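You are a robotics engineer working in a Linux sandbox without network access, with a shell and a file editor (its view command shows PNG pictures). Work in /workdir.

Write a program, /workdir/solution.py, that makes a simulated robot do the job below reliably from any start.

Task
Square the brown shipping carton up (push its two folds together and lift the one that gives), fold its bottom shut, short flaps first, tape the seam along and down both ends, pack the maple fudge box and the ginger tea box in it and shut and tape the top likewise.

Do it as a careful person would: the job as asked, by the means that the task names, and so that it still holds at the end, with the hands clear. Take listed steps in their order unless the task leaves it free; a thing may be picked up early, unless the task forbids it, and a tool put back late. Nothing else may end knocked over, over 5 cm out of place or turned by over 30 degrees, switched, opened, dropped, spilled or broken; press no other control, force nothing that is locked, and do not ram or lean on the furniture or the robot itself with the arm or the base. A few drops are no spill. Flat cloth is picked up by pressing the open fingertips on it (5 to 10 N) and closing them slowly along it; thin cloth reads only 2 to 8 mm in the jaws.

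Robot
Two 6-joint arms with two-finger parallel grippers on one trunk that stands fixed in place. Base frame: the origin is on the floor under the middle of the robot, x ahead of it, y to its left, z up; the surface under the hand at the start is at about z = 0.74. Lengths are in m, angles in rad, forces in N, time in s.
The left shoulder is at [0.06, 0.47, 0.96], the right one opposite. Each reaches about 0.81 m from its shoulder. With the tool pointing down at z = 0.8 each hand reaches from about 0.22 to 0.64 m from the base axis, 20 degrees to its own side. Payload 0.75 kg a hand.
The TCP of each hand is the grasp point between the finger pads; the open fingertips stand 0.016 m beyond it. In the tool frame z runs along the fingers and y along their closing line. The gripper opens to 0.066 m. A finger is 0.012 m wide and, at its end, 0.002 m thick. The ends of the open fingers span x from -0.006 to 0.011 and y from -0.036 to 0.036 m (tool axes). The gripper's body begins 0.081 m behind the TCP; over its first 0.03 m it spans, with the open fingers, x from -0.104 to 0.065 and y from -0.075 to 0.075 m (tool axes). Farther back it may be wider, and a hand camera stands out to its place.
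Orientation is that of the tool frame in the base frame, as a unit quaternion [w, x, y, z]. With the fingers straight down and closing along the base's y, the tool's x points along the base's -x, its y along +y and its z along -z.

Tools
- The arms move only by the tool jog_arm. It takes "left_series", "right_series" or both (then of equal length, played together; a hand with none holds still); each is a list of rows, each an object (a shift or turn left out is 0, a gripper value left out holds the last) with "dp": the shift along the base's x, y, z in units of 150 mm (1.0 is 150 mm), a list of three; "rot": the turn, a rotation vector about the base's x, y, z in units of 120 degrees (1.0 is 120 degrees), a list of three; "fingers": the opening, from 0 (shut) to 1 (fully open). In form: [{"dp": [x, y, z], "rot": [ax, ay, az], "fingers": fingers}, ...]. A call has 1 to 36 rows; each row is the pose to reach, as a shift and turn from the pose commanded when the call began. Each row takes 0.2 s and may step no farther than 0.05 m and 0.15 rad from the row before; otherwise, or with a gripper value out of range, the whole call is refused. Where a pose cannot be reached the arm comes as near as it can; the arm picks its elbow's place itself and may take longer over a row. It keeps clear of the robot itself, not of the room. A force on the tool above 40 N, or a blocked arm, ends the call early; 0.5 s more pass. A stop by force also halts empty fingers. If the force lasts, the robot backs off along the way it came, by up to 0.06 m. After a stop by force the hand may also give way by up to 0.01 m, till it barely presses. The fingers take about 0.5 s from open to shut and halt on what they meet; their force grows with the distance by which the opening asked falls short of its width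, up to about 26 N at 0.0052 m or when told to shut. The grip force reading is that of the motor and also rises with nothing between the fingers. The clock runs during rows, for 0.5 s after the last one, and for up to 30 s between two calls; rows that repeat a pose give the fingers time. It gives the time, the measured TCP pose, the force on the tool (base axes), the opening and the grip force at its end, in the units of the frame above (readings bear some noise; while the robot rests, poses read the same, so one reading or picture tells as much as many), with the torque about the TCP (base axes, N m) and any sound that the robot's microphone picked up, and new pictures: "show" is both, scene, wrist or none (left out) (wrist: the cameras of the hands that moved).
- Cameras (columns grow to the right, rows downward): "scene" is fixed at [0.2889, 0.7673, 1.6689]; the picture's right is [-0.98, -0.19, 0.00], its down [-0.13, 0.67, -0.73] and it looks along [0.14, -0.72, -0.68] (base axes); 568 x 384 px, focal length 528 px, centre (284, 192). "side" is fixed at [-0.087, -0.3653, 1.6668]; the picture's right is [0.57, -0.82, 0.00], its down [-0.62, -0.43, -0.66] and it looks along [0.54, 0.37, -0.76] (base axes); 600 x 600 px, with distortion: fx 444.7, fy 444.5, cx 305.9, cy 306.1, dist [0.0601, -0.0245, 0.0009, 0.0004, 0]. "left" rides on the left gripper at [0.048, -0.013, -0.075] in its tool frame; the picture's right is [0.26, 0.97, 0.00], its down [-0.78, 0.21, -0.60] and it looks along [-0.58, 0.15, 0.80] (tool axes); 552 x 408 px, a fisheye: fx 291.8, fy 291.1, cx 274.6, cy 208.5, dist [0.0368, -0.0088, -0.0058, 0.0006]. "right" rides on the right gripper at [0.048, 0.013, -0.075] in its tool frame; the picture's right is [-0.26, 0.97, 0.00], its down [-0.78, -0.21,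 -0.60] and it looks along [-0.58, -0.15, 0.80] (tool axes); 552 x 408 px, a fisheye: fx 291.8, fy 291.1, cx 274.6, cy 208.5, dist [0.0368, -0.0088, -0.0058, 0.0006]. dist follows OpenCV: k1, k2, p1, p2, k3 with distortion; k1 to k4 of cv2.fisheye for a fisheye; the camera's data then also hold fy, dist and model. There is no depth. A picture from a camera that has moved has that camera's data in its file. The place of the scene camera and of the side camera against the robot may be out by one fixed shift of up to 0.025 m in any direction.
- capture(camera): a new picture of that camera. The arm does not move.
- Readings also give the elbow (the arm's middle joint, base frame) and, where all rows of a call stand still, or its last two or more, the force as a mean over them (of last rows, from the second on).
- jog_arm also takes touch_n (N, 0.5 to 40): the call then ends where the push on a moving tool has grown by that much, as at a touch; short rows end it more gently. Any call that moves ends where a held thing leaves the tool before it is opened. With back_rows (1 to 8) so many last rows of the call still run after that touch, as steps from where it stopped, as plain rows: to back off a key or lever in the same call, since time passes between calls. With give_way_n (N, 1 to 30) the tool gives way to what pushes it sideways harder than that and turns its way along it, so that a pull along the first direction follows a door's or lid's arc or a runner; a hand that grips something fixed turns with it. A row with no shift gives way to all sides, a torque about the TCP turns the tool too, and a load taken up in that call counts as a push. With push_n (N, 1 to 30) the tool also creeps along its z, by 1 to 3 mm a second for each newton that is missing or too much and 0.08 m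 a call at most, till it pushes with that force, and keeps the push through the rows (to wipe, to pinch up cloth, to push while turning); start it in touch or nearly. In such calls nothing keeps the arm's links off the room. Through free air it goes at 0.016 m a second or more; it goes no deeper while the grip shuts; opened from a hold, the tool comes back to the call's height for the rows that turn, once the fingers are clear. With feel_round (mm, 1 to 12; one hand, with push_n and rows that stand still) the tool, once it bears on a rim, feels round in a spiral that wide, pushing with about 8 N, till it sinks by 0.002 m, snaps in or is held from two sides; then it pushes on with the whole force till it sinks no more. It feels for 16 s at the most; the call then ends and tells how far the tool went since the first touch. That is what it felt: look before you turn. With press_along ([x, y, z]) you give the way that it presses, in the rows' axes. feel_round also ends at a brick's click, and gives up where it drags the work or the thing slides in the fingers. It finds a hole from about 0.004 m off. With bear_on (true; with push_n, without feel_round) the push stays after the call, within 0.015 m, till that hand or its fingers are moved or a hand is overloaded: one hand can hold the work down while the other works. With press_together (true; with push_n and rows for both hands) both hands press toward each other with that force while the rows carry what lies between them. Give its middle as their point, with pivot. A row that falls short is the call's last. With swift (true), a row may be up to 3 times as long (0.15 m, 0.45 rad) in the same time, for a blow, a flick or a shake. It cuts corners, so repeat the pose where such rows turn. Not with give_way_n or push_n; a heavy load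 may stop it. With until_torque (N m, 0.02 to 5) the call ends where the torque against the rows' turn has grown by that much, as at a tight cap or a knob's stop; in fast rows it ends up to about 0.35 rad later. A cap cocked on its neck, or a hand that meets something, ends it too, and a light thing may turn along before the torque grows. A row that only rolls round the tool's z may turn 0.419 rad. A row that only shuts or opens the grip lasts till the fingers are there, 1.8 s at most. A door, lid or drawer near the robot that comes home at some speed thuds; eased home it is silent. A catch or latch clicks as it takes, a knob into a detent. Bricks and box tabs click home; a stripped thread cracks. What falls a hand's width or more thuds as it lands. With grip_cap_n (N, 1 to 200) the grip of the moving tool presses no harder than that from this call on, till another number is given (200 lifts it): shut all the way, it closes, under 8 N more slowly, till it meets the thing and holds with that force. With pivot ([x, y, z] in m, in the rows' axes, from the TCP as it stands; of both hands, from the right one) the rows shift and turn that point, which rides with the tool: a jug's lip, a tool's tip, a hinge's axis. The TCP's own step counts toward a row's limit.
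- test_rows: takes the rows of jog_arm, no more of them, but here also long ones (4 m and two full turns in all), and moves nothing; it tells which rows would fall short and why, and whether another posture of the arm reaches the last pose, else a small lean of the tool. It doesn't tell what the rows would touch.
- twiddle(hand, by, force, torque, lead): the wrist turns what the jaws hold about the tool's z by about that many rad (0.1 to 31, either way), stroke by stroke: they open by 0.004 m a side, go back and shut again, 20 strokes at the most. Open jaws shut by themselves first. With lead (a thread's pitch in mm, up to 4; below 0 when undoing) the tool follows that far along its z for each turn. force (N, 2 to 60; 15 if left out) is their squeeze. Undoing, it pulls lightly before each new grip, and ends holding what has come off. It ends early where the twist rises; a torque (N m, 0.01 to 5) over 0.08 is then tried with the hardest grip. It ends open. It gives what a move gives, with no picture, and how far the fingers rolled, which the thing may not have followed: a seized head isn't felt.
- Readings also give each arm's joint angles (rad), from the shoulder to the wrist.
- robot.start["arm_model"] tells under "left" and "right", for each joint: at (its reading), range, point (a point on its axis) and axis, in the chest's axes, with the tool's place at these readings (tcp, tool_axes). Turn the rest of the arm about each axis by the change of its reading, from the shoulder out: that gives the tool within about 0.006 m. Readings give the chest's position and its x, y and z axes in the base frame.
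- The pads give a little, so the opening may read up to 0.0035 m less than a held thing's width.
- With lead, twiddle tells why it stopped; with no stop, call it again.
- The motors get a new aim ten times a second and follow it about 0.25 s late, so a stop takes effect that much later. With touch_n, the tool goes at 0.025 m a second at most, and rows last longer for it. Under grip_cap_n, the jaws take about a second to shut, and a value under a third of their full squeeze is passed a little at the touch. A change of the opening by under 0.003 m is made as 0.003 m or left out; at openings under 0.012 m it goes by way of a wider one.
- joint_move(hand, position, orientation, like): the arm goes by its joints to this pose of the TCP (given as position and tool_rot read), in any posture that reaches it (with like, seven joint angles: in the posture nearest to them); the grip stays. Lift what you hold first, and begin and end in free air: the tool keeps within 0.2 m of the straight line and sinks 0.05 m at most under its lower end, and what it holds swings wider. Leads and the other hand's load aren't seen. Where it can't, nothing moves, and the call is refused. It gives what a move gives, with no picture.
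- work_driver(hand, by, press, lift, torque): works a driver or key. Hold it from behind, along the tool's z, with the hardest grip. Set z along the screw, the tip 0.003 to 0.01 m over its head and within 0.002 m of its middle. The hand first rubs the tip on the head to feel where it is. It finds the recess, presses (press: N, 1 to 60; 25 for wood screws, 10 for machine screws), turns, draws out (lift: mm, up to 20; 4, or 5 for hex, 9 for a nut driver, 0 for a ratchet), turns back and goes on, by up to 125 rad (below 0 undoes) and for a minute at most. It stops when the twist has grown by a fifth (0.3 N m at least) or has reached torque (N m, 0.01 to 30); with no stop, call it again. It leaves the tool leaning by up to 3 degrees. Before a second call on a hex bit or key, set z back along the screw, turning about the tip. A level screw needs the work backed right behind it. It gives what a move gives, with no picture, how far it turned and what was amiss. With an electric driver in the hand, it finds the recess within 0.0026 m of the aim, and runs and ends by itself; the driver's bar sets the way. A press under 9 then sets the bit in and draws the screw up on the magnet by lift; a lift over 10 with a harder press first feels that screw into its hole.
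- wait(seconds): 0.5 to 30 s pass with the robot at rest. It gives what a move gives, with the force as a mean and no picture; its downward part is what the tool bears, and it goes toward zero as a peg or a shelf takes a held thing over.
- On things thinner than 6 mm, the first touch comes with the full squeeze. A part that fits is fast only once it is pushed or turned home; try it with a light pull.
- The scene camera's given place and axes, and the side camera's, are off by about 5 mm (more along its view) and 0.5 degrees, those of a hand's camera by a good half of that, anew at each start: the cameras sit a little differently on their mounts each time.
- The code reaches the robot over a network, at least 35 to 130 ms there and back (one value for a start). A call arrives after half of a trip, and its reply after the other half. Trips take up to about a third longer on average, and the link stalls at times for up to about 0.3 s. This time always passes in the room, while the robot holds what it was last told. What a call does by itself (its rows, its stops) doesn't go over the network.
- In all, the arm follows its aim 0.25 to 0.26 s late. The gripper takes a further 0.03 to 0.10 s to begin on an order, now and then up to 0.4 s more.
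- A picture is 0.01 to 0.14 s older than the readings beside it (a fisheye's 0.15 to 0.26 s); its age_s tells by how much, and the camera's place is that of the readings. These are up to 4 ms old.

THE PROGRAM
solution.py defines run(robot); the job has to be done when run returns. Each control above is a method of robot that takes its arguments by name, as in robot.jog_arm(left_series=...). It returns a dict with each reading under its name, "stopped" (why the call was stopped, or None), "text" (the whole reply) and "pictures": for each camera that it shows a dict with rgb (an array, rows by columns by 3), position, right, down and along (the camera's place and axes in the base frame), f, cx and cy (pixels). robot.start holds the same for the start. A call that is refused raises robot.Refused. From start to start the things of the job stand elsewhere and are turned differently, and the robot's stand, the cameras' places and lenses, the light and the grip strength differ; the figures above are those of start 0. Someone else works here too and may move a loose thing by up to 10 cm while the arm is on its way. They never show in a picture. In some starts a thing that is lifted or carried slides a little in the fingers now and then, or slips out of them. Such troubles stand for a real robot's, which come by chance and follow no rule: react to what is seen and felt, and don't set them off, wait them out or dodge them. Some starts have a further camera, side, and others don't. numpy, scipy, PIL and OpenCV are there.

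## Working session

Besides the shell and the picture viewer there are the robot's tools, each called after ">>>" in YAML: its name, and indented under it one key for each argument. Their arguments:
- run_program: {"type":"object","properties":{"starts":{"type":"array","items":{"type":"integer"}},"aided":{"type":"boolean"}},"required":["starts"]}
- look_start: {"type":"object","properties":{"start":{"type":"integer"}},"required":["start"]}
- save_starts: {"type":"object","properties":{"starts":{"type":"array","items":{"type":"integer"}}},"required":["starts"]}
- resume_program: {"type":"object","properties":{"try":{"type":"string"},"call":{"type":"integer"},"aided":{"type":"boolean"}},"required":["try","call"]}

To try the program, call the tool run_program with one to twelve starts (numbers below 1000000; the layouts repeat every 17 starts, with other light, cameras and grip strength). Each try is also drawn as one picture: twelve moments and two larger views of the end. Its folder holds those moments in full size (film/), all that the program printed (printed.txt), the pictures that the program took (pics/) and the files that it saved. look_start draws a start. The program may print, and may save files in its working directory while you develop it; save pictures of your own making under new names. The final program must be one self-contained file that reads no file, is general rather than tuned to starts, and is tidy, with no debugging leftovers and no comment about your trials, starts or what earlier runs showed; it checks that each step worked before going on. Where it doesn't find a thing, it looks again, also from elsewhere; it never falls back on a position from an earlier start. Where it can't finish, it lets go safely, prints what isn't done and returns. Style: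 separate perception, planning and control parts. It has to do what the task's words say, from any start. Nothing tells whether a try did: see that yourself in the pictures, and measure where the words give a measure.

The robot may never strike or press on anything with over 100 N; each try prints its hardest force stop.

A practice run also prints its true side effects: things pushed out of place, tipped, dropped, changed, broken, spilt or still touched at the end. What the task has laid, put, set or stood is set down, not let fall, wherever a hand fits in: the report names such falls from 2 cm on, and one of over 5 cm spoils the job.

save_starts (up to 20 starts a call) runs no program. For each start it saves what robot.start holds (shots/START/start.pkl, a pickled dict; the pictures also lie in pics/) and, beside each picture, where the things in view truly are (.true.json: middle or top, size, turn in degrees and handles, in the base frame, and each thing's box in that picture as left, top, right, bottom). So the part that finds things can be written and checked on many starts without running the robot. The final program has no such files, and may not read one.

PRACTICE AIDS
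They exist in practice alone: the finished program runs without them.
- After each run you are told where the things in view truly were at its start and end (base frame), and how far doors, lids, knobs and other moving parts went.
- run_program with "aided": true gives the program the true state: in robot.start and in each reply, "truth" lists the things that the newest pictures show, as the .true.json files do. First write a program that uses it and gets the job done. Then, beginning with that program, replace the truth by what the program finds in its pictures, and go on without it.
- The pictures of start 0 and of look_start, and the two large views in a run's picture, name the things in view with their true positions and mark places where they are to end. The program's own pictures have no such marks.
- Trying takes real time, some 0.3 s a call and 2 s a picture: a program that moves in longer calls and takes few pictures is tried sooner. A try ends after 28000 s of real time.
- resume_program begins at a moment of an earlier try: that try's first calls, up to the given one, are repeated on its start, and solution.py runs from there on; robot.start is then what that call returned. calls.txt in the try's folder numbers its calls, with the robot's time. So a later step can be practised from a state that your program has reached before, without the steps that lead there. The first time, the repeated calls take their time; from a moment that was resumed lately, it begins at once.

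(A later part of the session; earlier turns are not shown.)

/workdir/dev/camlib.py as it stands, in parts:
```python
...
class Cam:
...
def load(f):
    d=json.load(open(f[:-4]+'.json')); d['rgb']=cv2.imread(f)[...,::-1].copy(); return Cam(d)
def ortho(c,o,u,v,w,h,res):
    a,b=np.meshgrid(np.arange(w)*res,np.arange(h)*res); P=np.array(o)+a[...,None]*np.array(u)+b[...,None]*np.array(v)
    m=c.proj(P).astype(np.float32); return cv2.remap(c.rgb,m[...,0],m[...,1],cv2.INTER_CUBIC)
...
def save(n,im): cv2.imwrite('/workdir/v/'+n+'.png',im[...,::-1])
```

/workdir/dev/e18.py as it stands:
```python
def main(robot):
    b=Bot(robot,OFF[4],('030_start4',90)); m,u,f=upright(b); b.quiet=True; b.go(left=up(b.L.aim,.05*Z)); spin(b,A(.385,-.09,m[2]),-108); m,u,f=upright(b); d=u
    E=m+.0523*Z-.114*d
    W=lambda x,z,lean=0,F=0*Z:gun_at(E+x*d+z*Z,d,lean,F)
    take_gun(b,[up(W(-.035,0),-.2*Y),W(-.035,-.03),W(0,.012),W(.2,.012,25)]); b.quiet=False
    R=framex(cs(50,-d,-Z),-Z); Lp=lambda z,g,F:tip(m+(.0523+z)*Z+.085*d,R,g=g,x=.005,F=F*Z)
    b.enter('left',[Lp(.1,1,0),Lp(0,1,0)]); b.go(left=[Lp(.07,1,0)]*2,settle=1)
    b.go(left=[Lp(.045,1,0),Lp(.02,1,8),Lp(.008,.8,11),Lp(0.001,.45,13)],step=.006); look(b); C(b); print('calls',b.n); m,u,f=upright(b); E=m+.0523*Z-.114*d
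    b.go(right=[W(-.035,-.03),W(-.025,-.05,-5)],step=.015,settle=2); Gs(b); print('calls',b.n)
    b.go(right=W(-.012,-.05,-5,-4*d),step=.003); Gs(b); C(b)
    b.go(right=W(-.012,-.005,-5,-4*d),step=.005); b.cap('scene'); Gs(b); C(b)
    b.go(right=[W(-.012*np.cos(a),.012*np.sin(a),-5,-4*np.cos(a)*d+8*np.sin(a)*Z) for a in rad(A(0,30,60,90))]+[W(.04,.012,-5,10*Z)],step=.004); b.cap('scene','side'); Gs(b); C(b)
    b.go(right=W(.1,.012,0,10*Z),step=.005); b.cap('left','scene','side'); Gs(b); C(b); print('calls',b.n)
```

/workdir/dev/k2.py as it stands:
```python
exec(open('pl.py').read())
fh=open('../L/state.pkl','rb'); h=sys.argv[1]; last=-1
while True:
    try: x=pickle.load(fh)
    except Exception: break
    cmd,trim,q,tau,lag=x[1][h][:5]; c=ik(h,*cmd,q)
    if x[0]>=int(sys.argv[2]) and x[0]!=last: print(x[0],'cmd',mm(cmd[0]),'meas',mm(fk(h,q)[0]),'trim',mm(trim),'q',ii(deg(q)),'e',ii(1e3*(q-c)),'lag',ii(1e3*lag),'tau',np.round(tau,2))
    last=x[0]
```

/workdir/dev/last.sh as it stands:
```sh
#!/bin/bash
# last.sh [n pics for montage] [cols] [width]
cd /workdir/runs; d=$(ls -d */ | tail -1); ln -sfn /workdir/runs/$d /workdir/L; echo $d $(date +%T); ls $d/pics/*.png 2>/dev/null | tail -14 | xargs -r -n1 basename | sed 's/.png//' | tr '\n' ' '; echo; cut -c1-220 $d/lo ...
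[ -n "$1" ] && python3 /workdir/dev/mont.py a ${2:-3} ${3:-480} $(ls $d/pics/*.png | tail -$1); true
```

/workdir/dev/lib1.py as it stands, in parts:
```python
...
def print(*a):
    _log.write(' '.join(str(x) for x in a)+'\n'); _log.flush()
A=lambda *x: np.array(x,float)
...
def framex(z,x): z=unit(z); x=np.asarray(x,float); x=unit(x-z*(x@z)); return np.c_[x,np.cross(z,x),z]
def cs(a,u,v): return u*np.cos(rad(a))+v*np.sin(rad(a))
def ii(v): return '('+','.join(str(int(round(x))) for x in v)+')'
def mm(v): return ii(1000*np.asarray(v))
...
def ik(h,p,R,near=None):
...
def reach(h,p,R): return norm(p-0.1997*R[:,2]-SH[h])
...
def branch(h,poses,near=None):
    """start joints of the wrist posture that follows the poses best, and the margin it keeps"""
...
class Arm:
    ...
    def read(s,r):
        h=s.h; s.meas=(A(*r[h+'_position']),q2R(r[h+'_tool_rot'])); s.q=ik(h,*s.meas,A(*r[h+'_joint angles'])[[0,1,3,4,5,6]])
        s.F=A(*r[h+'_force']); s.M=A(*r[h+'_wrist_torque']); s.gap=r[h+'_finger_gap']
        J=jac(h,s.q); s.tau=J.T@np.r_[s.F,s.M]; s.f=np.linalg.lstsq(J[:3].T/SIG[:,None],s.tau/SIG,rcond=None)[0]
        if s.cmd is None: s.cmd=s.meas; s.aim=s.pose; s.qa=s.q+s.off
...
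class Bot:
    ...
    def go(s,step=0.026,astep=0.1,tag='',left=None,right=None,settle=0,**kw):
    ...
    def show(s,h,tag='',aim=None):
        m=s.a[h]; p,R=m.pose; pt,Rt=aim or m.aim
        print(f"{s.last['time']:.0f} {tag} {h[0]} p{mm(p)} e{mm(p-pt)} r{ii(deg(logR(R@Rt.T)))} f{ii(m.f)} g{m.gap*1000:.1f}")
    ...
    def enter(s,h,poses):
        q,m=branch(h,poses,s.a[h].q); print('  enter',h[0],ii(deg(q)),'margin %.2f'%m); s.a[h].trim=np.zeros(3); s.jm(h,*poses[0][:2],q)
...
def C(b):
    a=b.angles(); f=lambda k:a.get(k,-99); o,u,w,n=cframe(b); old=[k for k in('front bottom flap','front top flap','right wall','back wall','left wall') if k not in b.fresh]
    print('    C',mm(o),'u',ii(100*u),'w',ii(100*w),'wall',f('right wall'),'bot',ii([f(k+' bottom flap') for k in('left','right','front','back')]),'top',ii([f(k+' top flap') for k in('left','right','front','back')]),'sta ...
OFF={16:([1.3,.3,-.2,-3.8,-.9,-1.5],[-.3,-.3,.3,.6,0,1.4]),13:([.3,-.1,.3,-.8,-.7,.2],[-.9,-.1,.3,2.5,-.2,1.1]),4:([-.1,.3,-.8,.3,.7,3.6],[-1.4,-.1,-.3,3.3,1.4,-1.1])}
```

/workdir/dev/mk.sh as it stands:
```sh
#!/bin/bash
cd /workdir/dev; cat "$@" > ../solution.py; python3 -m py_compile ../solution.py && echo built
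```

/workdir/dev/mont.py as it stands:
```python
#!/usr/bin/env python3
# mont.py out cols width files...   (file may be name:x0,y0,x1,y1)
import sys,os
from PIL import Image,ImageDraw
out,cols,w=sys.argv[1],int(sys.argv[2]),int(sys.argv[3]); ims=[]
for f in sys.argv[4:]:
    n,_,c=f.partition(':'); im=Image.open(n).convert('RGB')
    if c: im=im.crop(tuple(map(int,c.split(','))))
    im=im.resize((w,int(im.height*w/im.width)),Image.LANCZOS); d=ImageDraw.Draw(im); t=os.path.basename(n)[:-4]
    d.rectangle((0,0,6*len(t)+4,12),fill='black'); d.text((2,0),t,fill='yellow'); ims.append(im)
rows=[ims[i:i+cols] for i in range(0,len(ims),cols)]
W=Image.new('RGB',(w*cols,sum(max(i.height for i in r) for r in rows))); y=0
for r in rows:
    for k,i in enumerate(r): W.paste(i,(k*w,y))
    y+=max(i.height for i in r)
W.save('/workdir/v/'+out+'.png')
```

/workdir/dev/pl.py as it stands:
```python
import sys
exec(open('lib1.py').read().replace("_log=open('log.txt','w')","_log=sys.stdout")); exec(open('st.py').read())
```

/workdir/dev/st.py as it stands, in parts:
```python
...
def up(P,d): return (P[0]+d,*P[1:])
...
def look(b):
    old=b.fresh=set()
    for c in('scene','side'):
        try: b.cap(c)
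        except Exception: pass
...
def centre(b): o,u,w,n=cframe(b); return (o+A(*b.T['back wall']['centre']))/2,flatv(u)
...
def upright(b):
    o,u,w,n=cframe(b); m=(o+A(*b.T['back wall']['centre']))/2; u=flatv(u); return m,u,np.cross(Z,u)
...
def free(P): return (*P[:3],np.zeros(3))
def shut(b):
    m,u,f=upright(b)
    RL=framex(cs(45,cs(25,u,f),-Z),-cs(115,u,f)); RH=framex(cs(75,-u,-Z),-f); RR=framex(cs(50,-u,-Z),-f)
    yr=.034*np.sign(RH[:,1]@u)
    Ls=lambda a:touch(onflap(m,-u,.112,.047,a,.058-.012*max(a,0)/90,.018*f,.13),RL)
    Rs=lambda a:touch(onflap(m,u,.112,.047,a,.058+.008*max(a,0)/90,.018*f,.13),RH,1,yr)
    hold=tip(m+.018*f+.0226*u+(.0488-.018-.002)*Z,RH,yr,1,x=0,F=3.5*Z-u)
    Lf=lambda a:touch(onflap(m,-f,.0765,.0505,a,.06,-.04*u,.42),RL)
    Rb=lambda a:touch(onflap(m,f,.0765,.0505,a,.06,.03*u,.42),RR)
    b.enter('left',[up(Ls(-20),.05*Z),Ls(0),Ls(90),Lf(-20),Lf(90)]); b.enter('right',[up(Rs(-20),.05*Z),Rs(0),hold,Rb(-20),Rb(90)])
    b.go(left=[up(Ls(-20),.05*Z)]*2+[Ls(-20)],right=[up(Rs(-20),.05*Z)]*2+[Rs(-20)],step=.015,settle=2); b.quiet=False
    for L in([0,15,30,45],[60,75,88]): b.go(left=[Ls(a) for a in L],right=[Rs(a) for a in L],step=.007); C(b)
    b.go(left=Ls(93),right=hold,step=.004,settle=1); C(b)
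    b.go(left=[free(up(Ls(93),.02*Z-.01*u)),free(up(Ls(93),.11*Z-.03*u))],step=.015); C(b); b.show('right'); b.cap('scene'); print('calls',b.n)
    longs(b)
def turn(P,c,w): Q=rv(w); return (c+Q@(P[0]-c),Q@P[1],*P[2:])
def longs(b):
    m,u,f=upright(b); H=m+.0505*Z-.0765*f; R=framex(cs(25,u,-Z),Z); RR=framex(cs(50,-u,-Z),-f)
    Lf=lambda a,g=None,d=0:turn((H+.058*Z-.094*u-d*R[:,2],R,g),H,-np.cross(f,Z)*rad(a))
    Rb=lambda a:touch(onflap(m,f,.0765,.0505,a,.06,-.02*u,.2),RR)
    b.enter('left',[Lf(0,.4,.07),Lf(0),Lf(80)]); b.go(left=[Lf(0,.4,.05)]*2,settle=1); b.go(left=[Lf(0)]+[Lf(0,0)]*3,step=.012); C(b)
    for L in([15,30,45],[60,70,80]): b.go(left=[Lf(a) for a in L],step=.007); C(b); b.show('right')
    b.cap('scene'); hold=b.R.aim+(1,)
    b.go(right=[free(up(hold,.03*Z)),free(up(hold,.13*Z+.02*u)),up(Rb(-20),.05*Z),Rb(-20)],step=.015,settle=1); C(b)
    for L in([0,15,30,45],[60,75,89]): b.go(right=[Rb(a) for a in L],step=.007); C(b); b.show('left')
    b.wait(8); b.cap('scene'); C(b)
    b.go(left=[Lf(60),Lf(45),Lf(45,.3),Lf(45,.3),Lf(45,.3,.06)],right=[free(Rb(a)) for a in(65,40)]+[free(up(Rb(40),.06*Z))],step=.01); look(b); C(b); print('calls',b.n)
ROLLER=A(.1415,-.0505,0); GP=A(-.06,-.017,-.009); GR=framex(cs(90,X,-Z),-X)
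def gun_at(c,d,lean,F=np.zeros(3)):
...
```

>>> resume_program:
  try: "030_start4"
  call: 90
  aided: true

```text
start 4: the program ran to its end; ended at 233 s after 30 calls; force stops 0; side effects: parcel tray was pushed out of place; parcel back bottom is still touched; parcel front bottom is still touched; parcel gun is still touched; parcel gun does not stay where it was left; picture: runs/036_start4/film.png
truly, at the start (base frame, m): brown shipping carton middle [0.447, -0.125, 0.742], turned -91.0 degrees; maple fudge box middle [0.535, 0.16, 0.78], turned -136.0 degrees; brown shipping carton inside top [0.403, -0.124, 0.818], turned -91.0 degrees; ginger tea box middle [0.454, 0.244, 0.779], turned -136.0 degrees; treat tray middle [0.492, 0.204, 0.745], turned -136.0 degrees; brown shipping carton back bottom flap middle [0.355, -0.273, 0.751], turned to 0.0 degrees (shut 90.0, open 0.0); brown shipping carton front bottom flap middle [0.359, -0.123, 0.742], turned to 0.0 degrees (shut 90.0, open 0.0); brown shipping carton left bottom flap middle [0.363, -0.088, 0.748], turned to 0.0 degrees (shut 90.0, open 0.0); brown shipping carton right bottom flap middle [0.358, -0.308, 0.744], turned to -0.0 degrees (shut 90.0, open 0.0); brown shipping carton back wall middle [0.444, -0.275, 0.751], turned to 178.0 degrees (shut 90.0, open 0.0); brown shipping carton left wall middle [0.448, -0.09, 0.748], turned to 2.0 degrees (shut 90.0, open 0.0); brown shipping carton right wall middle [0.443, -0.311, 0.744], turned to 2.0 degrees (shut 90.0, open 0.0); brown shipping carton left top flap middle [0.533, -0.092, 0.748], turned to 0.0 degrees (shut 90.0, open 0.0); brown shipping carton back top flap middle [0.532, -0.277, 0.751], turned to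 0.0 degrees (shut 90.0, open 0.0); brown shipping carton front top flap middle [0.536, -0.128, 0.742], turned to 0.0 degrees (shut 90.0, open 0.0); brown shipping carton right top flap middle [0.528, -0.312, 0.744], turned to -0.0 degrees (shut 90.0, open 0.0)
truly, at the end (base frame, m): brown shipping carton middle [0.466, -0.043, 0.866], turned 169.0 degrees; maple fudge box middle [0.527, 0.33, 0.78], turned -140.0 degrees; brown shipping carton inside top [0.45, -0.119, 0.911], turned 169.0 degrees; ginger tea box middle [0.452, 0.419, 0.779], turned -140.0 degrees; brown shipping carton right bottom flap middle [0.378, -0.104, 0.913], turned to 89.7 degrees (shut 90.0, open 0.0); brown shipping carton right wall middle [0.341, -0.097, 0.866], turned to 89.8 degrees (shut 90.0, open 0.0); red tape gun middle [0.64, -0.15, 1.002], turned -168.0 degrees; brown shipping carton front bottom flap middle [0.458, -0.081, 0.917], turned to 89.9 degrees (shut 90.0, open 0.0); brown shipping carton back bottom flap middle [0.442, -0.157, 0.917], turned to 89.9 degrees (shut 90.0, open 0.0); brown shipping carton back wall middle [0.435, -0.194, 0.866], turned to 90.2 degrees (shut 90.0, open 0.0); brown shipping carton right top flap middle [0.341, -0.096, 0.782], turned to 0.0 degrees (shut 90.0, open 0.0); brown shipping carton left bottom flap middle [0.522, -0.133, 0.913], turned to 89.7 degrees (shut 90.0, open 0.0); brown shipping carton front top flap middle [0.466, -0.043, 0.778], turned to -1.1 degrees (shut 90.0, open 0.0); brown shipping carton back top flap middle [0.435, -0.192, 0.778], turned to 3.6 degrees (shut 90.0, open 0.0); brown shipping carton left wall middle [0.56, -0.141, 0.866], turned to 89.8 degrees (shut 90.0, open 0.0); brown shipping carton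 left top flap middle [0.56, -0.141, 0.782], turned to -0.0 degrees (shut 90.0, open 0.0)
truly, parts that move: brown shipping carton back bottom flap turns from 90 (shut) to 0 (open) degrees: 0 at the start, 0 to 90.3 on the way, 89.9 at the end; brown shipping carton front bottom flap turns from 90 (shut) to 0 (open) degrees: 0 at the start, 0 to 90.3 on the way, 89.9 at the end; brown shipping carton left bottom flap turns from 90 (shut) to 0 (open) degrees: 0 at the start, 0 to 90 on the way, 89.7 at the end; brown shipping carton right bottom flap turns from 90 (shut) to 0 (open) degrees: -0 at the start, -0 to 90 on the way, 89.7 at the end; brown shipping carton back wall turns from 90 (shut) to 0 (open) degrees: 178 at the start, 90.1 to 178 on the way, 90.2 at the end; brown shipping carton left wall turns from 90 (shut) to 0 (open) degrees: 2 at the start, 2 to 89.9 on the way, 89.8 at the end; brown shipping carton right wall turns from 90 (shut) to 0 (open) degrees: 2 at the start, 2 to 89.9 on the way, 89.8 at the end; brown shipping carton left top flap turns from 90 (shut) to 0 (open) degrees: 0 at the start, 0 to 0 on the way, -0 at the end
```

```bash
/workdir/dev/last.sh 3
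```

```text
036_start4/ 14:02:17
123_side 133_scene 134_side 140_scene 141_side 143_scene 144_side 149_scene 150_side 155_scene 
  enter l (60,1,106,0,33,180) margin -0.09
  enter r (23,58,13,42,109,97) margin 0.19
  ! far right 0.618
    C (467,-39,866) u (-98,20,0) w (0,0,-100) wall 89.9 bot (86,86,43,43) top (0,0,1,0) 
  enter r (-15,11,119,0,50,-3) margin 0.31
    G roller (584,-637,769) slip (0,2,0) 
    G roller (577,-662,816) slip (1,-2,2) 
    G roller (594,-340,925) slip (-1,4,2) 
  enter l (72,56,13,-34,89,54) margin 0.19
218 jm l p(356,-94,1028) e(-6,3,-6) r(0,1,-1) f(-1,3,1) g0.0
  ! far left 0.602
  ! far left 0.602
220  l p(365,-96,1009) e(3,1,5) r(0,0,0) f(0,0,-1) g65.7
224  l p(364,-94,937) e(2,2,2) r(0,0,0) f(-3,3,20) g29.5
    C (466,-43,866) u (-98,20,0) w (0,0,-100) wall 89.8 bot (90,90,90,90) top (0,0,-1,3) 
calls 115
229  r p(639,-148,1066) e(0,0,-1) r(1,0,0) f(2,0,-3) g20.0
    G roller (587,-144,868) slip (-2,2,3) 
calls 117
230  r p(626,-137,1040) e(0,8,-26) r(-1,0,1) f(13,2,-8) g20.0
    G roller (574,-138,842) slip (-2,2,3) 
    C (466,-43,866) u (-98,20,0) w (0,0,-100) wall 89.8 bot (90,90,90,90) top (0,0,-1,3) 
  !  stopped in row 10 (right hand): the arm was blocked; the commanded pose is now the measured one
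233  r p(629,-134,1062) e(4,10,-50) r(-1,1,1) f(2,1,-3) g20.0
STOP 
```

```bash
cd /workdir/dev; python3 - <<'EOF'
s=open('st.py').read()
s=s.replace("def longs(b):","def longs(b,m2=A(.385,-.09,0),az=-18):")
s=s.replace("    b.enter('left',[Lf(0,.4,.07),Lf(0),Lf(80)]);","    yaw=rad(az)-np.arctan2(u[1],u[0]); mv=lambda P,k:up(turn(P,m,Z*yaw*k),k*(m2-m)*A(1,1,0))\n    b.enter('left',[Lf(0,.4,.07),Lf(0),Lf(80)]+[mv(Lf(55),k) for k in(0,.5,1)]);")
a=s.index("    b.go(left=[Lf(60),Lf(45)"); e=s.index("\n",a)
s=s[:a]+"""    b.go(left=[Lf(65),Lf(55)],right=[free(Rb(a)) for a in(65,40)]+[free(up(Rb(40),.06*Z)),up(free(Rb(40)),.08*Z-.2*Y)],step=.015)
    b.go(left=[mv(Lf(55),k) for k in np.linspace(0,1,7)]+[mv(P,1) for P in(Lf(45),Lf(45,.3),Lf(45,.3),Lf(45,.3,.06))]+[up(mv(Lf(45,.3,.06),1),.05*Z)],step=.01); look(b); C(b); print('calls',b.n)"""+s[e:]
s=s.replace("-.02*u,.2),RR)","-.02*u,.42),RR)").replace("; b.show('right')","").replace("; b.show('left')","")
open('st.py','w').write(s)
s=open('e18.py').read().split('\n'); s[1]="    b=Bot(robot,OFF[4],('029_start4',72)); b.quiet=True; longs(b); m,u,f=upright(b); d=-u"; open('e18.py','w').write('\n'.join(s))
EOF
cat > k3.py <<'EOF'
exec(open('pl.py').read())
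m=A(.42,-.036,.866); u=-Y; f=X; H=m+.0505*Z-.0765*f; m2=A(.385,-.09,0); yaw=rad(72)
for sx in(1,-1):
  R=framex(cs(25,u,-Z),sx*Z); Lf=lambda a,g=None,d=0:turn((H+.058*Z-.094*u-d*R[:,2],R,g),H,-np.cross(f,Z)*rad(a)); mv=lambda P,k:up(turn(P,m,Z*yaw*k),k*(m2-m)*A(1,1,0))
  L=[Lf(0,.4,.07),Lf(0),Lf(80)]+[mv(Lf(55),k) for k in(0,.25,.5,.75,1)];q,mg=branch('left',L); print(mg)
  for p in L: q=ik('left',*p[:2],q); print(mm(p[0]),ii(deg(q)),round(reach('left',*p[:2]),3))
EOF
python3 k3.py; ./mk.sh lib1.py st.py e18.py
```

```text
0.06879134597978531
(344,121,1004) (31,4,120,-97,-52,-114) 0.353
(344,58,974) (39,13,114,-90,-45,-118) 0.379
(401,58,927) (29,44,86,-91,-84,-49) 0.483
(391,58,950) (30,34,91,-96,-75,-66) 0.464
(355,31,950) (39,24,110,-74,-55,-78) 0.393
(324,-4,950) (53,20,119,-35,-39,-99) 0.36
(301,-45,950) (69,22,114,22,-34,-138) 0.379
(287,-89,950) (80,32,97,68,-44,-171) 0.445
0.3588938543579183
(344,121,1004) (31,4,120,-97,-52,66) 0.353
(344,58,974) (39,13,114,-90,-45,62) 0.379
(401,58,927) (29,44,86,-91,-84,131) 0.483
(391,58,950) (30,34,91,-96,-75,114) 0.464
(355,31,950) (39,24,110,-74,-55,102) 0.393
(324,-4,950) (53,20,119,-35,-39,81) 0.36
(301,-45,950) (69,22,114,22,-34,42) 0.379
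(287,-89,950) (80,32,97,68,-44,9) 0.445
built
```

```bash
cd /workdir/dev; sed -i 's/R=framex(cs(25,u,-Z),Z); RR/R=framex(cs(25,u,-Z),-Z); RR/' st.py; ./mk.sh lib1.py st.py e18.py
```

```text
built
```

>>> resume_program:
  try: "029_start4"
  call: 72
  aided: true

```text
start 4: the program ran to its end; ended at 234 s after 45 calls; force stops 0; side effects: parcel tray was pushed out of place; parcel back bottom is still touched; parcel front bottom is still touched; picture: runs/037_start4/film.png
truly, at the start (base frame, m): brown shipping carton middle [0.447, -0.125, 0.742], turned -91.0 degrees; maple fudge box middle [0.535, 0.16, 0.78], turned -136.0 degrees; brown shipping carton inside top [0.403, -0.124, 0.818], turned -91.0 degrees; ginger tea box middle [0.454, 0.244, 0.779], turned -136.0 degrees; treat tray middle [0.492, 0.204, 0.745], turned -136.0 degrees; brown shipping carton back bottom flap middle [0.355, -0.273, 0.751], turned to 0.0 degrees (shut 90.0, open 0.0); brown shipping carton front bottom flap middle [0.359, -0.123, 0.742], turned to 0.0 degrees (shut 90.0, open 0.0); brown shipping carton left bottom flap middle [0.363, -0.088, 0.748], turned to 0.0 degrees (shut 90.0, open 0.0); brown shipping carton right bottom flap middle [0.358, -0.308, 0.744], turned to -0.0 degrees (shut 90.0, open 0.0); brown shipping carton back wall middle [0.444, -0.275, 0.751], turned to 178.0 degrees (shut 90.0, open 0.0); brown shipping carton left wall middle [0.448, -0.09, 0.748], turned to 2.0 degrees (shut 90.0, open 0.0); brown shipping carton right wall middle [0.443, -0.311, 0.744], turned to 2.0 degrees (shut 90.0, open 0.0); brown shipping carton left top flap middle [0.533, -0.092, 0.748], turned to 0.0 degrees (shut 90.0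, open 0.0); brown shipping carton back top flap middle [0.532, -0.277, 0.751], turned to 0.0 degrees (shut 90.0, open 0.0); brown shipping carton front top flap middle [0.536, -0.128, 0.742], turned to 0.0 degrees (shut 90.0, open 0.0); brown shipping carton right top flap middle [0.528, -0.312, 0.744], turned to -0.0 degrees (shut 90.0, open 0.0)
truly, at the end (base frame, m): brown shipping carton middle [0.366, -0.153, 0.866], turned -18.0 degrees; maple fudge box middle [0.527, 0.33, 0.78], turned -140.0 degrees; brown shipping carton inside top [0.389, -0.08, 0.911], turned -18.0 degrees; ginger tea box middle [0.452, 0.419, 0.779], turned -140.0 degrees; brown shipping carton left bottom flap middle [0.32, -0.058, 0.913], turned to 89.7 degrees (shut 90.0, open 0.0); brown shipping carton left wall middle [0.283, -0.046, 0.866], turned to 89.3 degrees (shut 90.0, open 0.0); brown shipping carton front bottom flap middle [0.377, -0.117, 0.917], turned to 89.6 degrees (shut 90.0, open 0.0); brown shipping carton back bottom flap middle [0.403, -0.044, 0.917], turned to 89.9 degrees (shut 90.0, open 0.0); brown shipping carton back wall middle [0.414, -0.008, 0.866], turned to 90.7 degrees (shut 90.0, open 0.0); brown shipping carton left top flap middle [0.283, -0.046, 0.782], turned to -0.0 degrees (shut 90.0, open 0.0); brown shipping carton right bottom flap middle [0.46, -0.103, 0.913], turned to 89.7 degrees (shut 90.0, open 0.0); brown shipping carton front top flap middle [0.366, -0.153, 0.778], turned to 0.2 degrees (shut 90.0, open 0.0); brown shipping carton back top flap middle [0.414, -0.009, 0.778], turned to 1.7 degrees (shut 90.0, open 0.0); brown shipping carton right wall middle [0.496, -0.115, 0.866], turned to 89.3 degrees (shut 90.0, open 0.0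); brown shipping carton right top flap middle [0.496, -0.115, 0.782], turned to 1.0 degrees (shut 90.0, open 0.0); red tape gun middle [0.615, -0.322, 0.768], turned 91.0 degrees
truly, parts that move: brown shipping carton back bottom flap turns from 90 (shut) to 0 (open) degrees: 0 at the start, 0 to 90.3 on the way, 89.9 at the end; brown shipping carton front bottom flap turns from 90 (shut) to 0 (open) degrees: 0 at the start, -0.4 to 90.3 on the way, 89.6 at the end; brown shipping carton left bottom flap turns from 90 (shut) to 0 (open) degrees: 0 at the start, 0 to 97.9 on the way, 89.7 at the end; brown shipping carton right bottom flap turns from 90 (shut) to 0 (open) degrees: -0 at the start, -0 to 100.2 on the way, 89.7 at the end; brown shipping carton back wall turns from 90 (shut) to 0 (open) degrees: 178 at the start, 90.6 to 178 on the way, 90.7 at the end; brown shipping carton left wall turns from 90 (shut) to 0 (open) degrees: 2 at the start, 2 to 89.4 on the way, 89.3 at the end; brown shipping carton right wall turns from 90 (shut) to 0 (open) degrees: 2 at the start, 2 to 89.4 on the way, 89.3 at the end; brown shipping carton left top flap turns from 90 (shut) to 0 (open) degrees: 0 at the start, 0 to 0 on the way, -0 at the end
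```

```bash
/workdir/dev/last.sh 3
```

```text
037_start4/ 14:12:23
108_scene 115_scene 120_scene 121_side 128_scene 129_side 131_scene 132_side 137_scene 138_side 144_scene 146_scene 147_side 149_scene 
  enter l (31,4,120,-97,-52,66) margin 0.36
    C (342,-36,866) u (1,-100,0) w (0,0,-100) wall 88.7 bot (98,100,0,0) top (0,0,2,0) 
    C (343,-38,866) u (0,-100,0) w (0,0,-100) wall 89.4 bot (97,100,42,0) top (0,0,1,0) 
    C (343,-37,866) u (0,-100,0) w (0,0,-100) wall 89.1 bot (97,99,75,0) top (0,0,1,0) 
  ! far right 0.6
    C (345,-36,867) u (1,-100,0) w (0,0,-100) wall 88.8 bot (89,88,75,0) top (0,0,1,0) 
    C (339,-38,866) u (-1,-100,0) w (0,0,-100) wall 88.8 bot (89,88,75,45) top (0,0,3,0) 
    C (339,-38,866) u (-1,-100,0) w (0,0,-100) wall 88.8 bot (89,89,75,84) top (0,0,3,0) 
    C (339,-38,866) u (-1,-100,0) w (0,0,-100) wall 88.8 bot (89,89,75,85) top (0,0,3,0) 
    C (365,-158,866) u (96,-30,0) w (0,0,-100) wall 89.1 bot (87,88,43,48) top (0,0,2,0) 
calls 90
  enter r (-15,11,119,0,50,-3) margin 0.31
    G roller (584,-634,768) slip (1,1,1) 
    G roller (577,-663,818) slip (3,-1,2) 
    G roller (529,-323,926) slip (109,-5,25) 
  enter l (76,30,60,144,-71,-114) margin 0.53
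211 jm l p(300,-58,1032) e(-1,0,-2) r(0,1,0) f(-1,3,0) g19.4
213  l p(301,-58,1004) e(-1,-1,0) r(0,1,0) f(-2,3,-1) g65.9
217  l p(300,-61,937) e(-1,-3,2) r(0,0,0) f(-2,0,24) g31.0
    C (366,-153,866) u (95,-31,0) w (0,0,-100) wall 89.3 bot (90,90,90,90) top (0,0,0,2) 
calls 106
222  r p(574,-128,1066) e(0,-1,0) r(0,-1,-1) f(-1,0,-3) g11.9
    G roller (526,-120,868) slip (108,-3,26) 
calls 109
224  r p(552,-112,1064) e(-10,12,-3) r(0,-2,1) f(4,0,-4) g12.1
    G roller (508,-107,864) slip (108,4,27) 
    C (366,-153,866) u (95,-31,0) w (0,0,-100) wall 89.3 bot (90,90,90,90) top (0,4,0,2) 
226  r p(551,-110,1108) e(-10,14,-4) r(0,-2,2) f(2,0,-6) g12.1
    G roller (508,-106,908) slip (108,7,28) 
    C (366,-153,866) u (95,-31,0) w (0,0,-100) wall 89.3 bot (90,90,90,90) top (0,3,0,2) 
231  r p(518,-111,1098) e(6,-3,-30) r(-2,0,-1) f(4,-1,-5) g12.4
    G roller (466,-112,901) slip (104,27,25) 
    C (366,-153,866) u (95,-31,0) w (0,0,-100) wall 89.3 bot (90,90,90,90) top (0,2,0,2) 
  !  stopped in row 12 (right hand): the held thing left the tool; the commanded pose is now the measured one
234  r p(457,-89,1110) e(19,-4,-22) r(-1,3,0) f(0,1,0) g0.0
STOP 
```

```bash
cd /workdir/L/pics; python3 /workdir/dev/mont.py a 3 500 131_scene.png:150,0,450,230 137_scene.png:150,0,450,230 138_side.png:230,130,560,383 144_scene.png:130,20,430,250 146_scene.png:130,20,430,250 147_side.png:150,150,480,403; sed -n 91,104p ../calls.txt | tr '\n' ';'
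```

```text
91 194.0 s joint_move;92 195.2 s jog_arm;93 195.9 s jog_arm;94 198.9 s jog_arm;95 204.1 s jog_arm;96 204.1 s capture;97 204.2 s capture;98 209.0 s jog_arm;99 209.0 s capture;100 209.1 s capture;101 211.1 s joint_move;102 212.2 s jog_arm;103 213.1 s jog_arm;104 216.6 s jog_arm;
```

View /workdir/v/a.png

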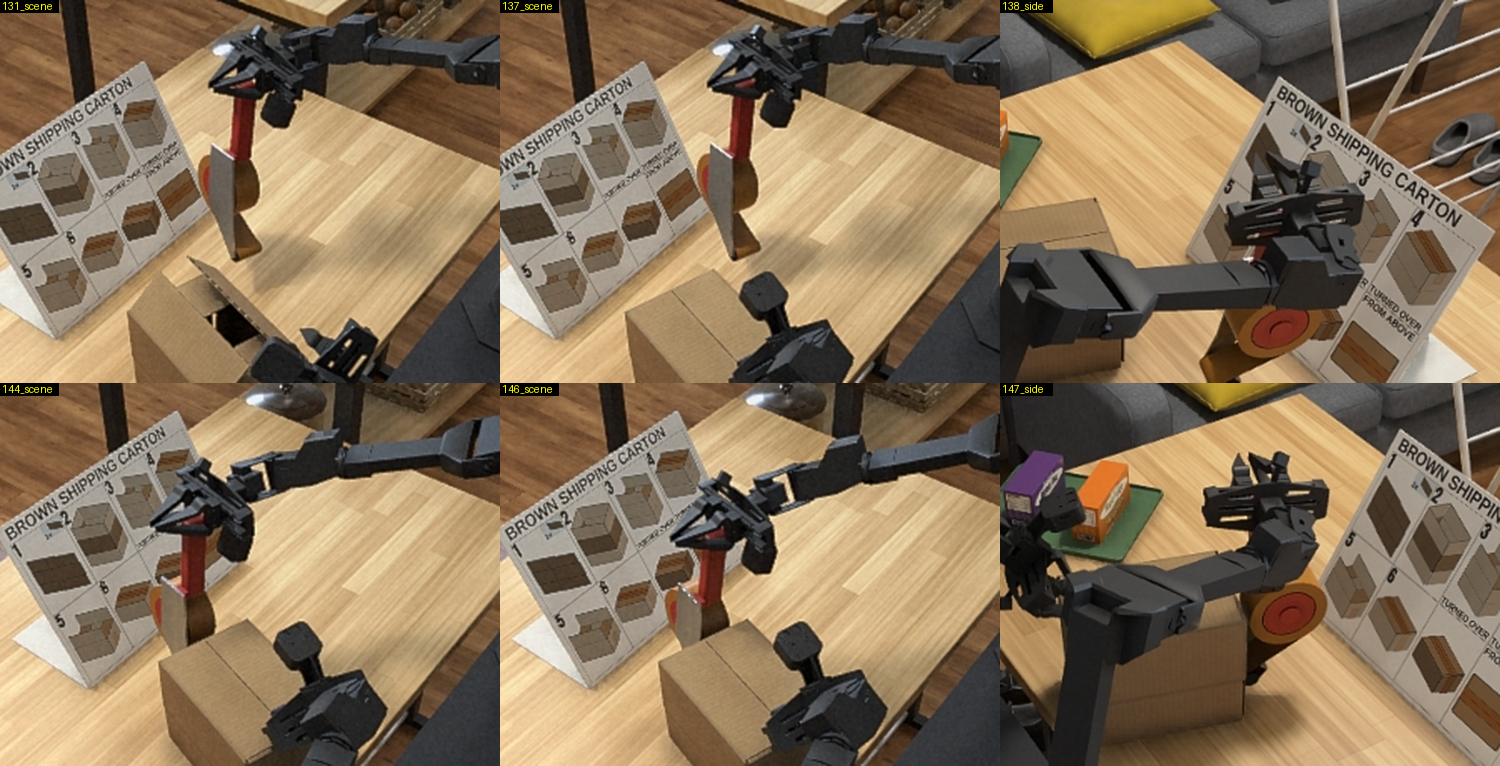

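```bash
cd /workdir/dev; ls ../runs/*/id.pkl; cat > g2.py <<'EOF'
from camlib import *
import pickle,glob
T=[]
for i,(pic,m,t,(p,R)) in enumerate(pickle.load(open(sorted(glob.glob('../runs/*/id.pkl'))[-1],'rb'))[:3]):
    c=Cam(pic); Q=t[1]@m[1].T; c.p=t[0]+Q@(c.p-m[0]); c.R=Q@c.R; v=R[:,0] if i==2 else R[:,1]
    im=ortho(c,p-.09*R[:,2]-.06*v,R[:,2],v,480,480,.00025); im=(255*(im/255.)**.6).astype(np.uint8)
    o=im.copy(); o[::40]=(0,255,255); o[:,::40]=(0,255,255); o[240]=(255,0,0); o[:,360]=(255,0,0); T.append(cv2.addWeighted(im,.7,o,.3,0))
save('a',np.hstack(T))
EOF
python3 g2.py
```

```text
../runs/010_start13/id.pkl
../runs/010_start16/id.pkl
../runs/010_start4/id.pkl
../runs/013_start7/id.pkl
../runs/021_start13/id.pkl
```

View /workdir/v/a.png

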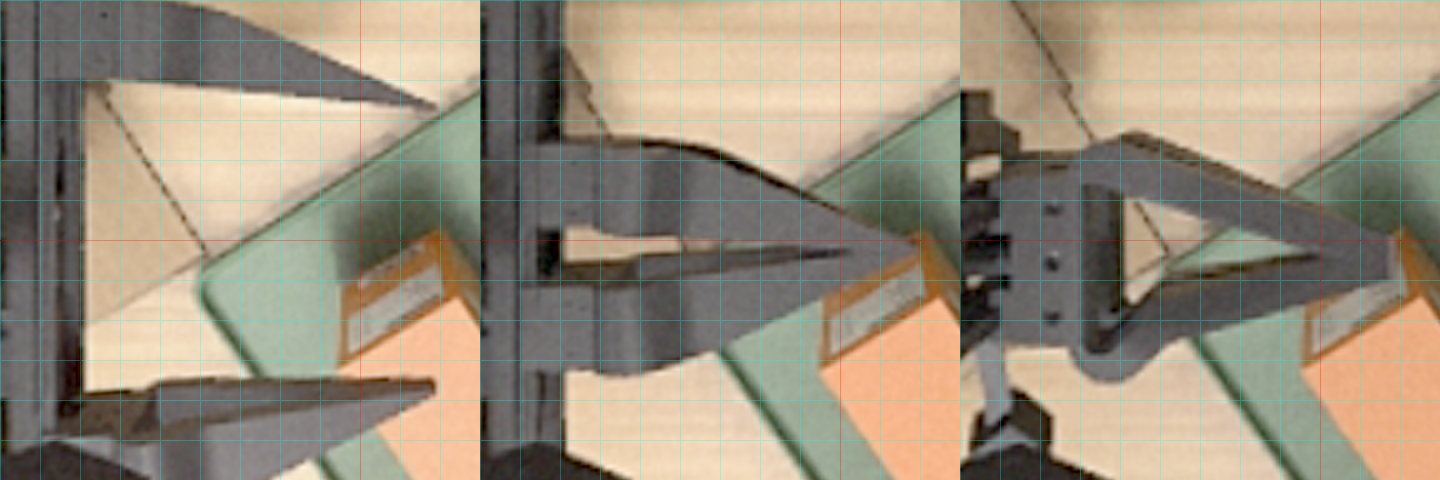

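```bash
cd /workdir/dev
sed -i 's/GP=A(-.06,-.017,-.009)/GP=A(-.055,-.017,.004)/' st.py; python3 - <<'EOF'
s=open('e18.py').read().split('\n'); s[1]="    b=Bot(robot,OFF[4],('037_start4',90)); b.quiet=True; m,u,f=upright(b); d=-u"; open('e18.py','w').write('\n'.join(s))
EOF
./mk.sh lib1.py st.py e18.py
```

```text
built
```

>>> resume_program:
  try: "037_start4"
  call: 90
  aided: true

```text
start 4: the program ran to its end; ended at 234 s after 28 calls; force stops 0; side effects: parcel tray was pushed out of place; parcel back bottom is still touched; parcel front bottom is still touched; parcel gun is still touched; picture: runs/038_start4/film.png
truly, at the start (base frame, m): brown shipping carton middle [0.447, -0.125, 0.742], turned -91.0 degrees; maple fudge box middle [0.535, 0.16, 0.78], turned -136.0 degrees; brown shipping carton inside top [0.403, -0.124, 0.818], turned -91.0 degrees; ginger tea box middle [0.454, 0.244, 0.779], turned -136.0 degrees; treat tray middle [0.492, 0.204, 0.745], turned -136.0 degrees; brown shipping carton back bottom flap middle [0.355, -0.273, 0.751], turned to 0.0 degrees (shut 90.0, open 0.0); brown shipping carton front bottom flap middle [0.359, -0.123, 0.742], turned to 0.0 degrees (shut 90.0, open 0.0); brown shipping carton left bottom flap middle [0.363, -0.088, 0.748], turned to 0.0 degrees (shut 90.0, open 0.0); brown shipping carton right bottom flap middle [0.358, -0.308, 0.744], turned to -0.0 degrees (shut 90.0, open 0.0); brown shipping carton back wall middle [0.444, -0.275, 0.751], turned to 178.0 degrees (shut 90.0, open 0.0); brown shipping carton left wall middle [0.448, -0.09, 0.748], turned to 2.0 degrees (shut 90.0, open 0.0); brown shipping carton right wall middle [0.443, -0.311, 0.744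], turned to 2.0 degrees (shut 90.0, open 0.0); brown shipping carton left top flap middle [0.533, -0.092, 0.748], turned to 0.0 degrees (shut 90.0, open 0.0); brown shipping carton back top flap middle [0.532, -0.277, 0.751], turned to 0.0 degrees (shut 90.0, open 0.0); brown shipping carton front top flap middle [0.536, -0.128, 0.742], turned to 0.0 degrees (shut 90.0, open 0.0); brown shipping carton right top flap middle [0.528, -0.312, 0.744], turned to -0.0 degrees (shut 90.0, open 0.0)
truly, at the end (base frame, m): brown shipping carton middle [0.365, -0.156, 0.867], turned -18.0 degrees; maple fudge box middle [0.527, 0.33, 0.78], turned -140.0 degrees; brown shipping carton inside top [0.388, -0.083, 0.911], turned -18.0 degrees; ginger tea box middle [0.452, 0.419, 0.779], turned -140.0 degrees; brown shipping carton left bottom flap middle [0.319, -0.061, 0.913], turned to 90.0 degrees (shut 90.0, open 0.0); brown shipping carton left wall middle [0.282, -0.049, 0.866], turned to 89.3 degrees (shut 90.0, open 0.0); red tape gun middle [0.494, -0.131, 1.052], turned -17.0 degrees; brown shipping carton front bottom flap middle [0.376, -0.119, 0.917], turned to 90.3 degrees (shut 90.0, open 0.0); brown shipping carton back bottom flap middle [0.401, -0.046, 0.917], turned to 90.3 degrees (shut 90.0, open 0.0); brown shipping carton back wall middle [0.413, -0.01, 0.867], turned to 90.7 degrees (shut 90.0, open 0.0); brown shipping carton left top flap middle [0.283, -0.049, 0.781], turned to -0.0 degrees (shut 90.0, open 0.0); brown shipping carton right bottom flap middle [0.459, -0.105, 0.914], turned to 90.0 degrees (shut 90.0, open 0.0); brown shipping carton front top flap middle [0.365, -0.154, 0.778], turned to 1.8 degrees (shut 90.0, open 0.0); brown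 shipping carton back top flap middle [0.413, -0.01, 0.778], turned to 0.2 degrees (shut 90.0, open 0.0); brown shipping carton right wall middle [0.495, -0.117, 0.867], turned to 89.3 degrees (shut 90.0, open 0.0); brown shipping carton right top flap middle [0.496, -0.117, 0.782], turned to 0.0 degrees (shut 90.0, open 0.0)
truly, parts that move: brown shipping carton back bottom flap turns from 90 (shut) to 0 (open) degrees: 0 at the start, 0 to 90.3 on the way, 90.3 at the end; brown shipping carton front bottom flap turns from 90 (shut) to 0 (open) degrees: 0 at the start, -0.4 to 90.3 on the way, 90.3 at the end; brown shipping carton left bottom flap turns from 90 (shut) to 0 (open) degrees: 0 at the start, 0 to 97.9 on the way, 90 at the end; brown shipping carton right bottom flap turns from 90 (shut) to 0 (open) degrees: -0 at the start, -0 to 100.2 on the way, 90 at the end; brown shipping carton back wall turns from 90 (shut) to 0 (open) degrees: 178 at the start, 90.6 to 178 on the way, 90.7 at the end; brown shipping carton left wall turns from 90 (shut) to 0 (open) degrees: 2 at the start, 2 to 89.4 on the way, 89.3 at the end; brown shipping carton right wall turns from 90 (shut) to 0 (open) degrees: 2 at the start, 2 to 89.4 on the way, 89.3 at the end; brown shipping carton left top flap turns from 90 (shut) to 0 (open) degrees: 0 at the start, 0 to 0 on the way, -0 at the end
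```

```bash
/workdir/dev/last.sh 3
```

```text
038_start4/ 14:19:10
123_side 130_scene 131_side 133_scene 134_side 139_scene 140_side 145_scene 147_scene 148_side 150_left 151_scene 152_side 
  enter r (-15,10,117,0,53,-3) margin 0.28
    G roller (585,-634,769) slip (0,1,1) 
    G roller (578,-662,819) slip (2,-1,3) 
    G roller (529,-324,924) slip (3,3,3) 
  enter l (76,30,60,144,-71,-114) margin 0.53
211 jm l p(300,-58,1031) e(-2,0,-3) r(0,1,0) f(-1,4,-1) g19.4
213  l p(301,-58,1004) e(-1,-1,0) r(0,1,0) f(-1,3,0) g65.9
217  l p(300,-61,937) e(-1,-4,2) r(0,0,0) f(-2,0,24) g31.3
    C (365,-155,866) u (95,-30,0) w (0,0,-100) wall 89.4 bot (90,90,90,90) top (0,0,2,0) 
calls 106
221  r p(570,-142,1062) e(1,1,1) r(1,0,0) f(0,0,-4) g21.8
    G roller (524,-120,869) slip (2,1,2) 
calls 108
223  r p(552,-131,1060) e(-5,8,-1) r(0,-2,1) f(4,-1,-5) g21.8
    G roller (511,-114,865) slip (2,2,3) 
    C (365,-155,866) u (95,-30,0) w (0,0,-100) wall 89.3 bot (90,90,90,90) top (0,0,2,0) 
225  r p(551,-129,1104) e(-6,9,-3) r(0,-2,1) f(1,-3,-7) g21.8
    G roller (511,-113,909) slip (2,3,3) 
    C (365,-155,866) u (95,-30,0) w (0,0,-100) wall 89.3 bot (90,90,90,90) top (0,0,2,0) 
  !  heard: rip
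230  r p(520,-134,1096) e(13,-11,-27) r(-3,-1,-2) f(4,-4,-5) g23.4
    G roller (478,-123,901) slip (1,10,2) 
    C (365,-155,866) u (95,-30,0) w (0,0,-100) wall 89.3 bot (90,90,90,90) top (0,0,2,0) 
  !  heard: rip
234  r p(453,-117,1100) e(20,-16,-27) r(-4,-3,-3) f(3,-5,-7) g27.7
    G roller (433,-115,902) slip (-4,23,1) 
    C (365,-156,866) u (95,-31,0) w (0,0,-100) wall 89.3 bot (90,90,90,90) top (0,0,2,0) 
calls 118
```

```bash
cd /workdir/L/pics; python3 /workdir/dev/mont.py a 3 500 145_scene.png:150,50,350,250 147_scene.png:150,50,350,250 151_scene.png:150,50,350,250 148_side.png:170,170,400,400 152_side.png:170,170,400,400 150_left.png; cd /workdir/dev; python3 k2.py right 108 | uniq -f1
```

```text
108 cmd (560,-131,1062) meas (560,-129,1048) trim (0,1,-5) q (18,30,86,104,59,65) e (2,18,3,-13,-3,1) lag (2,20,9,-24,-10,4) tau [ 0.07  2.2   1.49 -0.57 -0.4   0.04]
109 cmd (532,-112,1077) meas (542,-119,1046) trim (0,1,-5) q (20,28,90,105,58,62) e (-17,47,4,-18,-6,-26) lag (-31,51,7,-18,-6,4) tau [-1.97  3.17  0.77 -0.39 -1.49 -0.32]
110 cmd (532,-113,1129) meas (542,-118,1090) trim (0,1,-5) q (20,25,86,101,56,69) e (-15,51,20,-12,-2,-39) lag (-31,52,23,-13,-5,-3) tau [-1.75  4.12  2.14 -1.01 -1.22 -0.31]
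112 cmd (495,-113,1110) meas (511,-124,1082) trim (0,1,-5) q (22,18,97,103,52,65) e (-31,47,0,-17,-2,-54) lag (-2,17,-9,-3,5,4) tau [-3.28  2.99  0.3  -0.51 -1.91 -0.7 ]
115 cmd (420,-92,1113) meas (443,-108,1088) trim (0,1,-5) q (28,8,110,110,47,51) e (-50,40,1,-26,-9,-79) lag (-2,15,-9,-3,5,3) tau [-3.17  3.49  0.32 -0.67 -2.05 -1.04]
```

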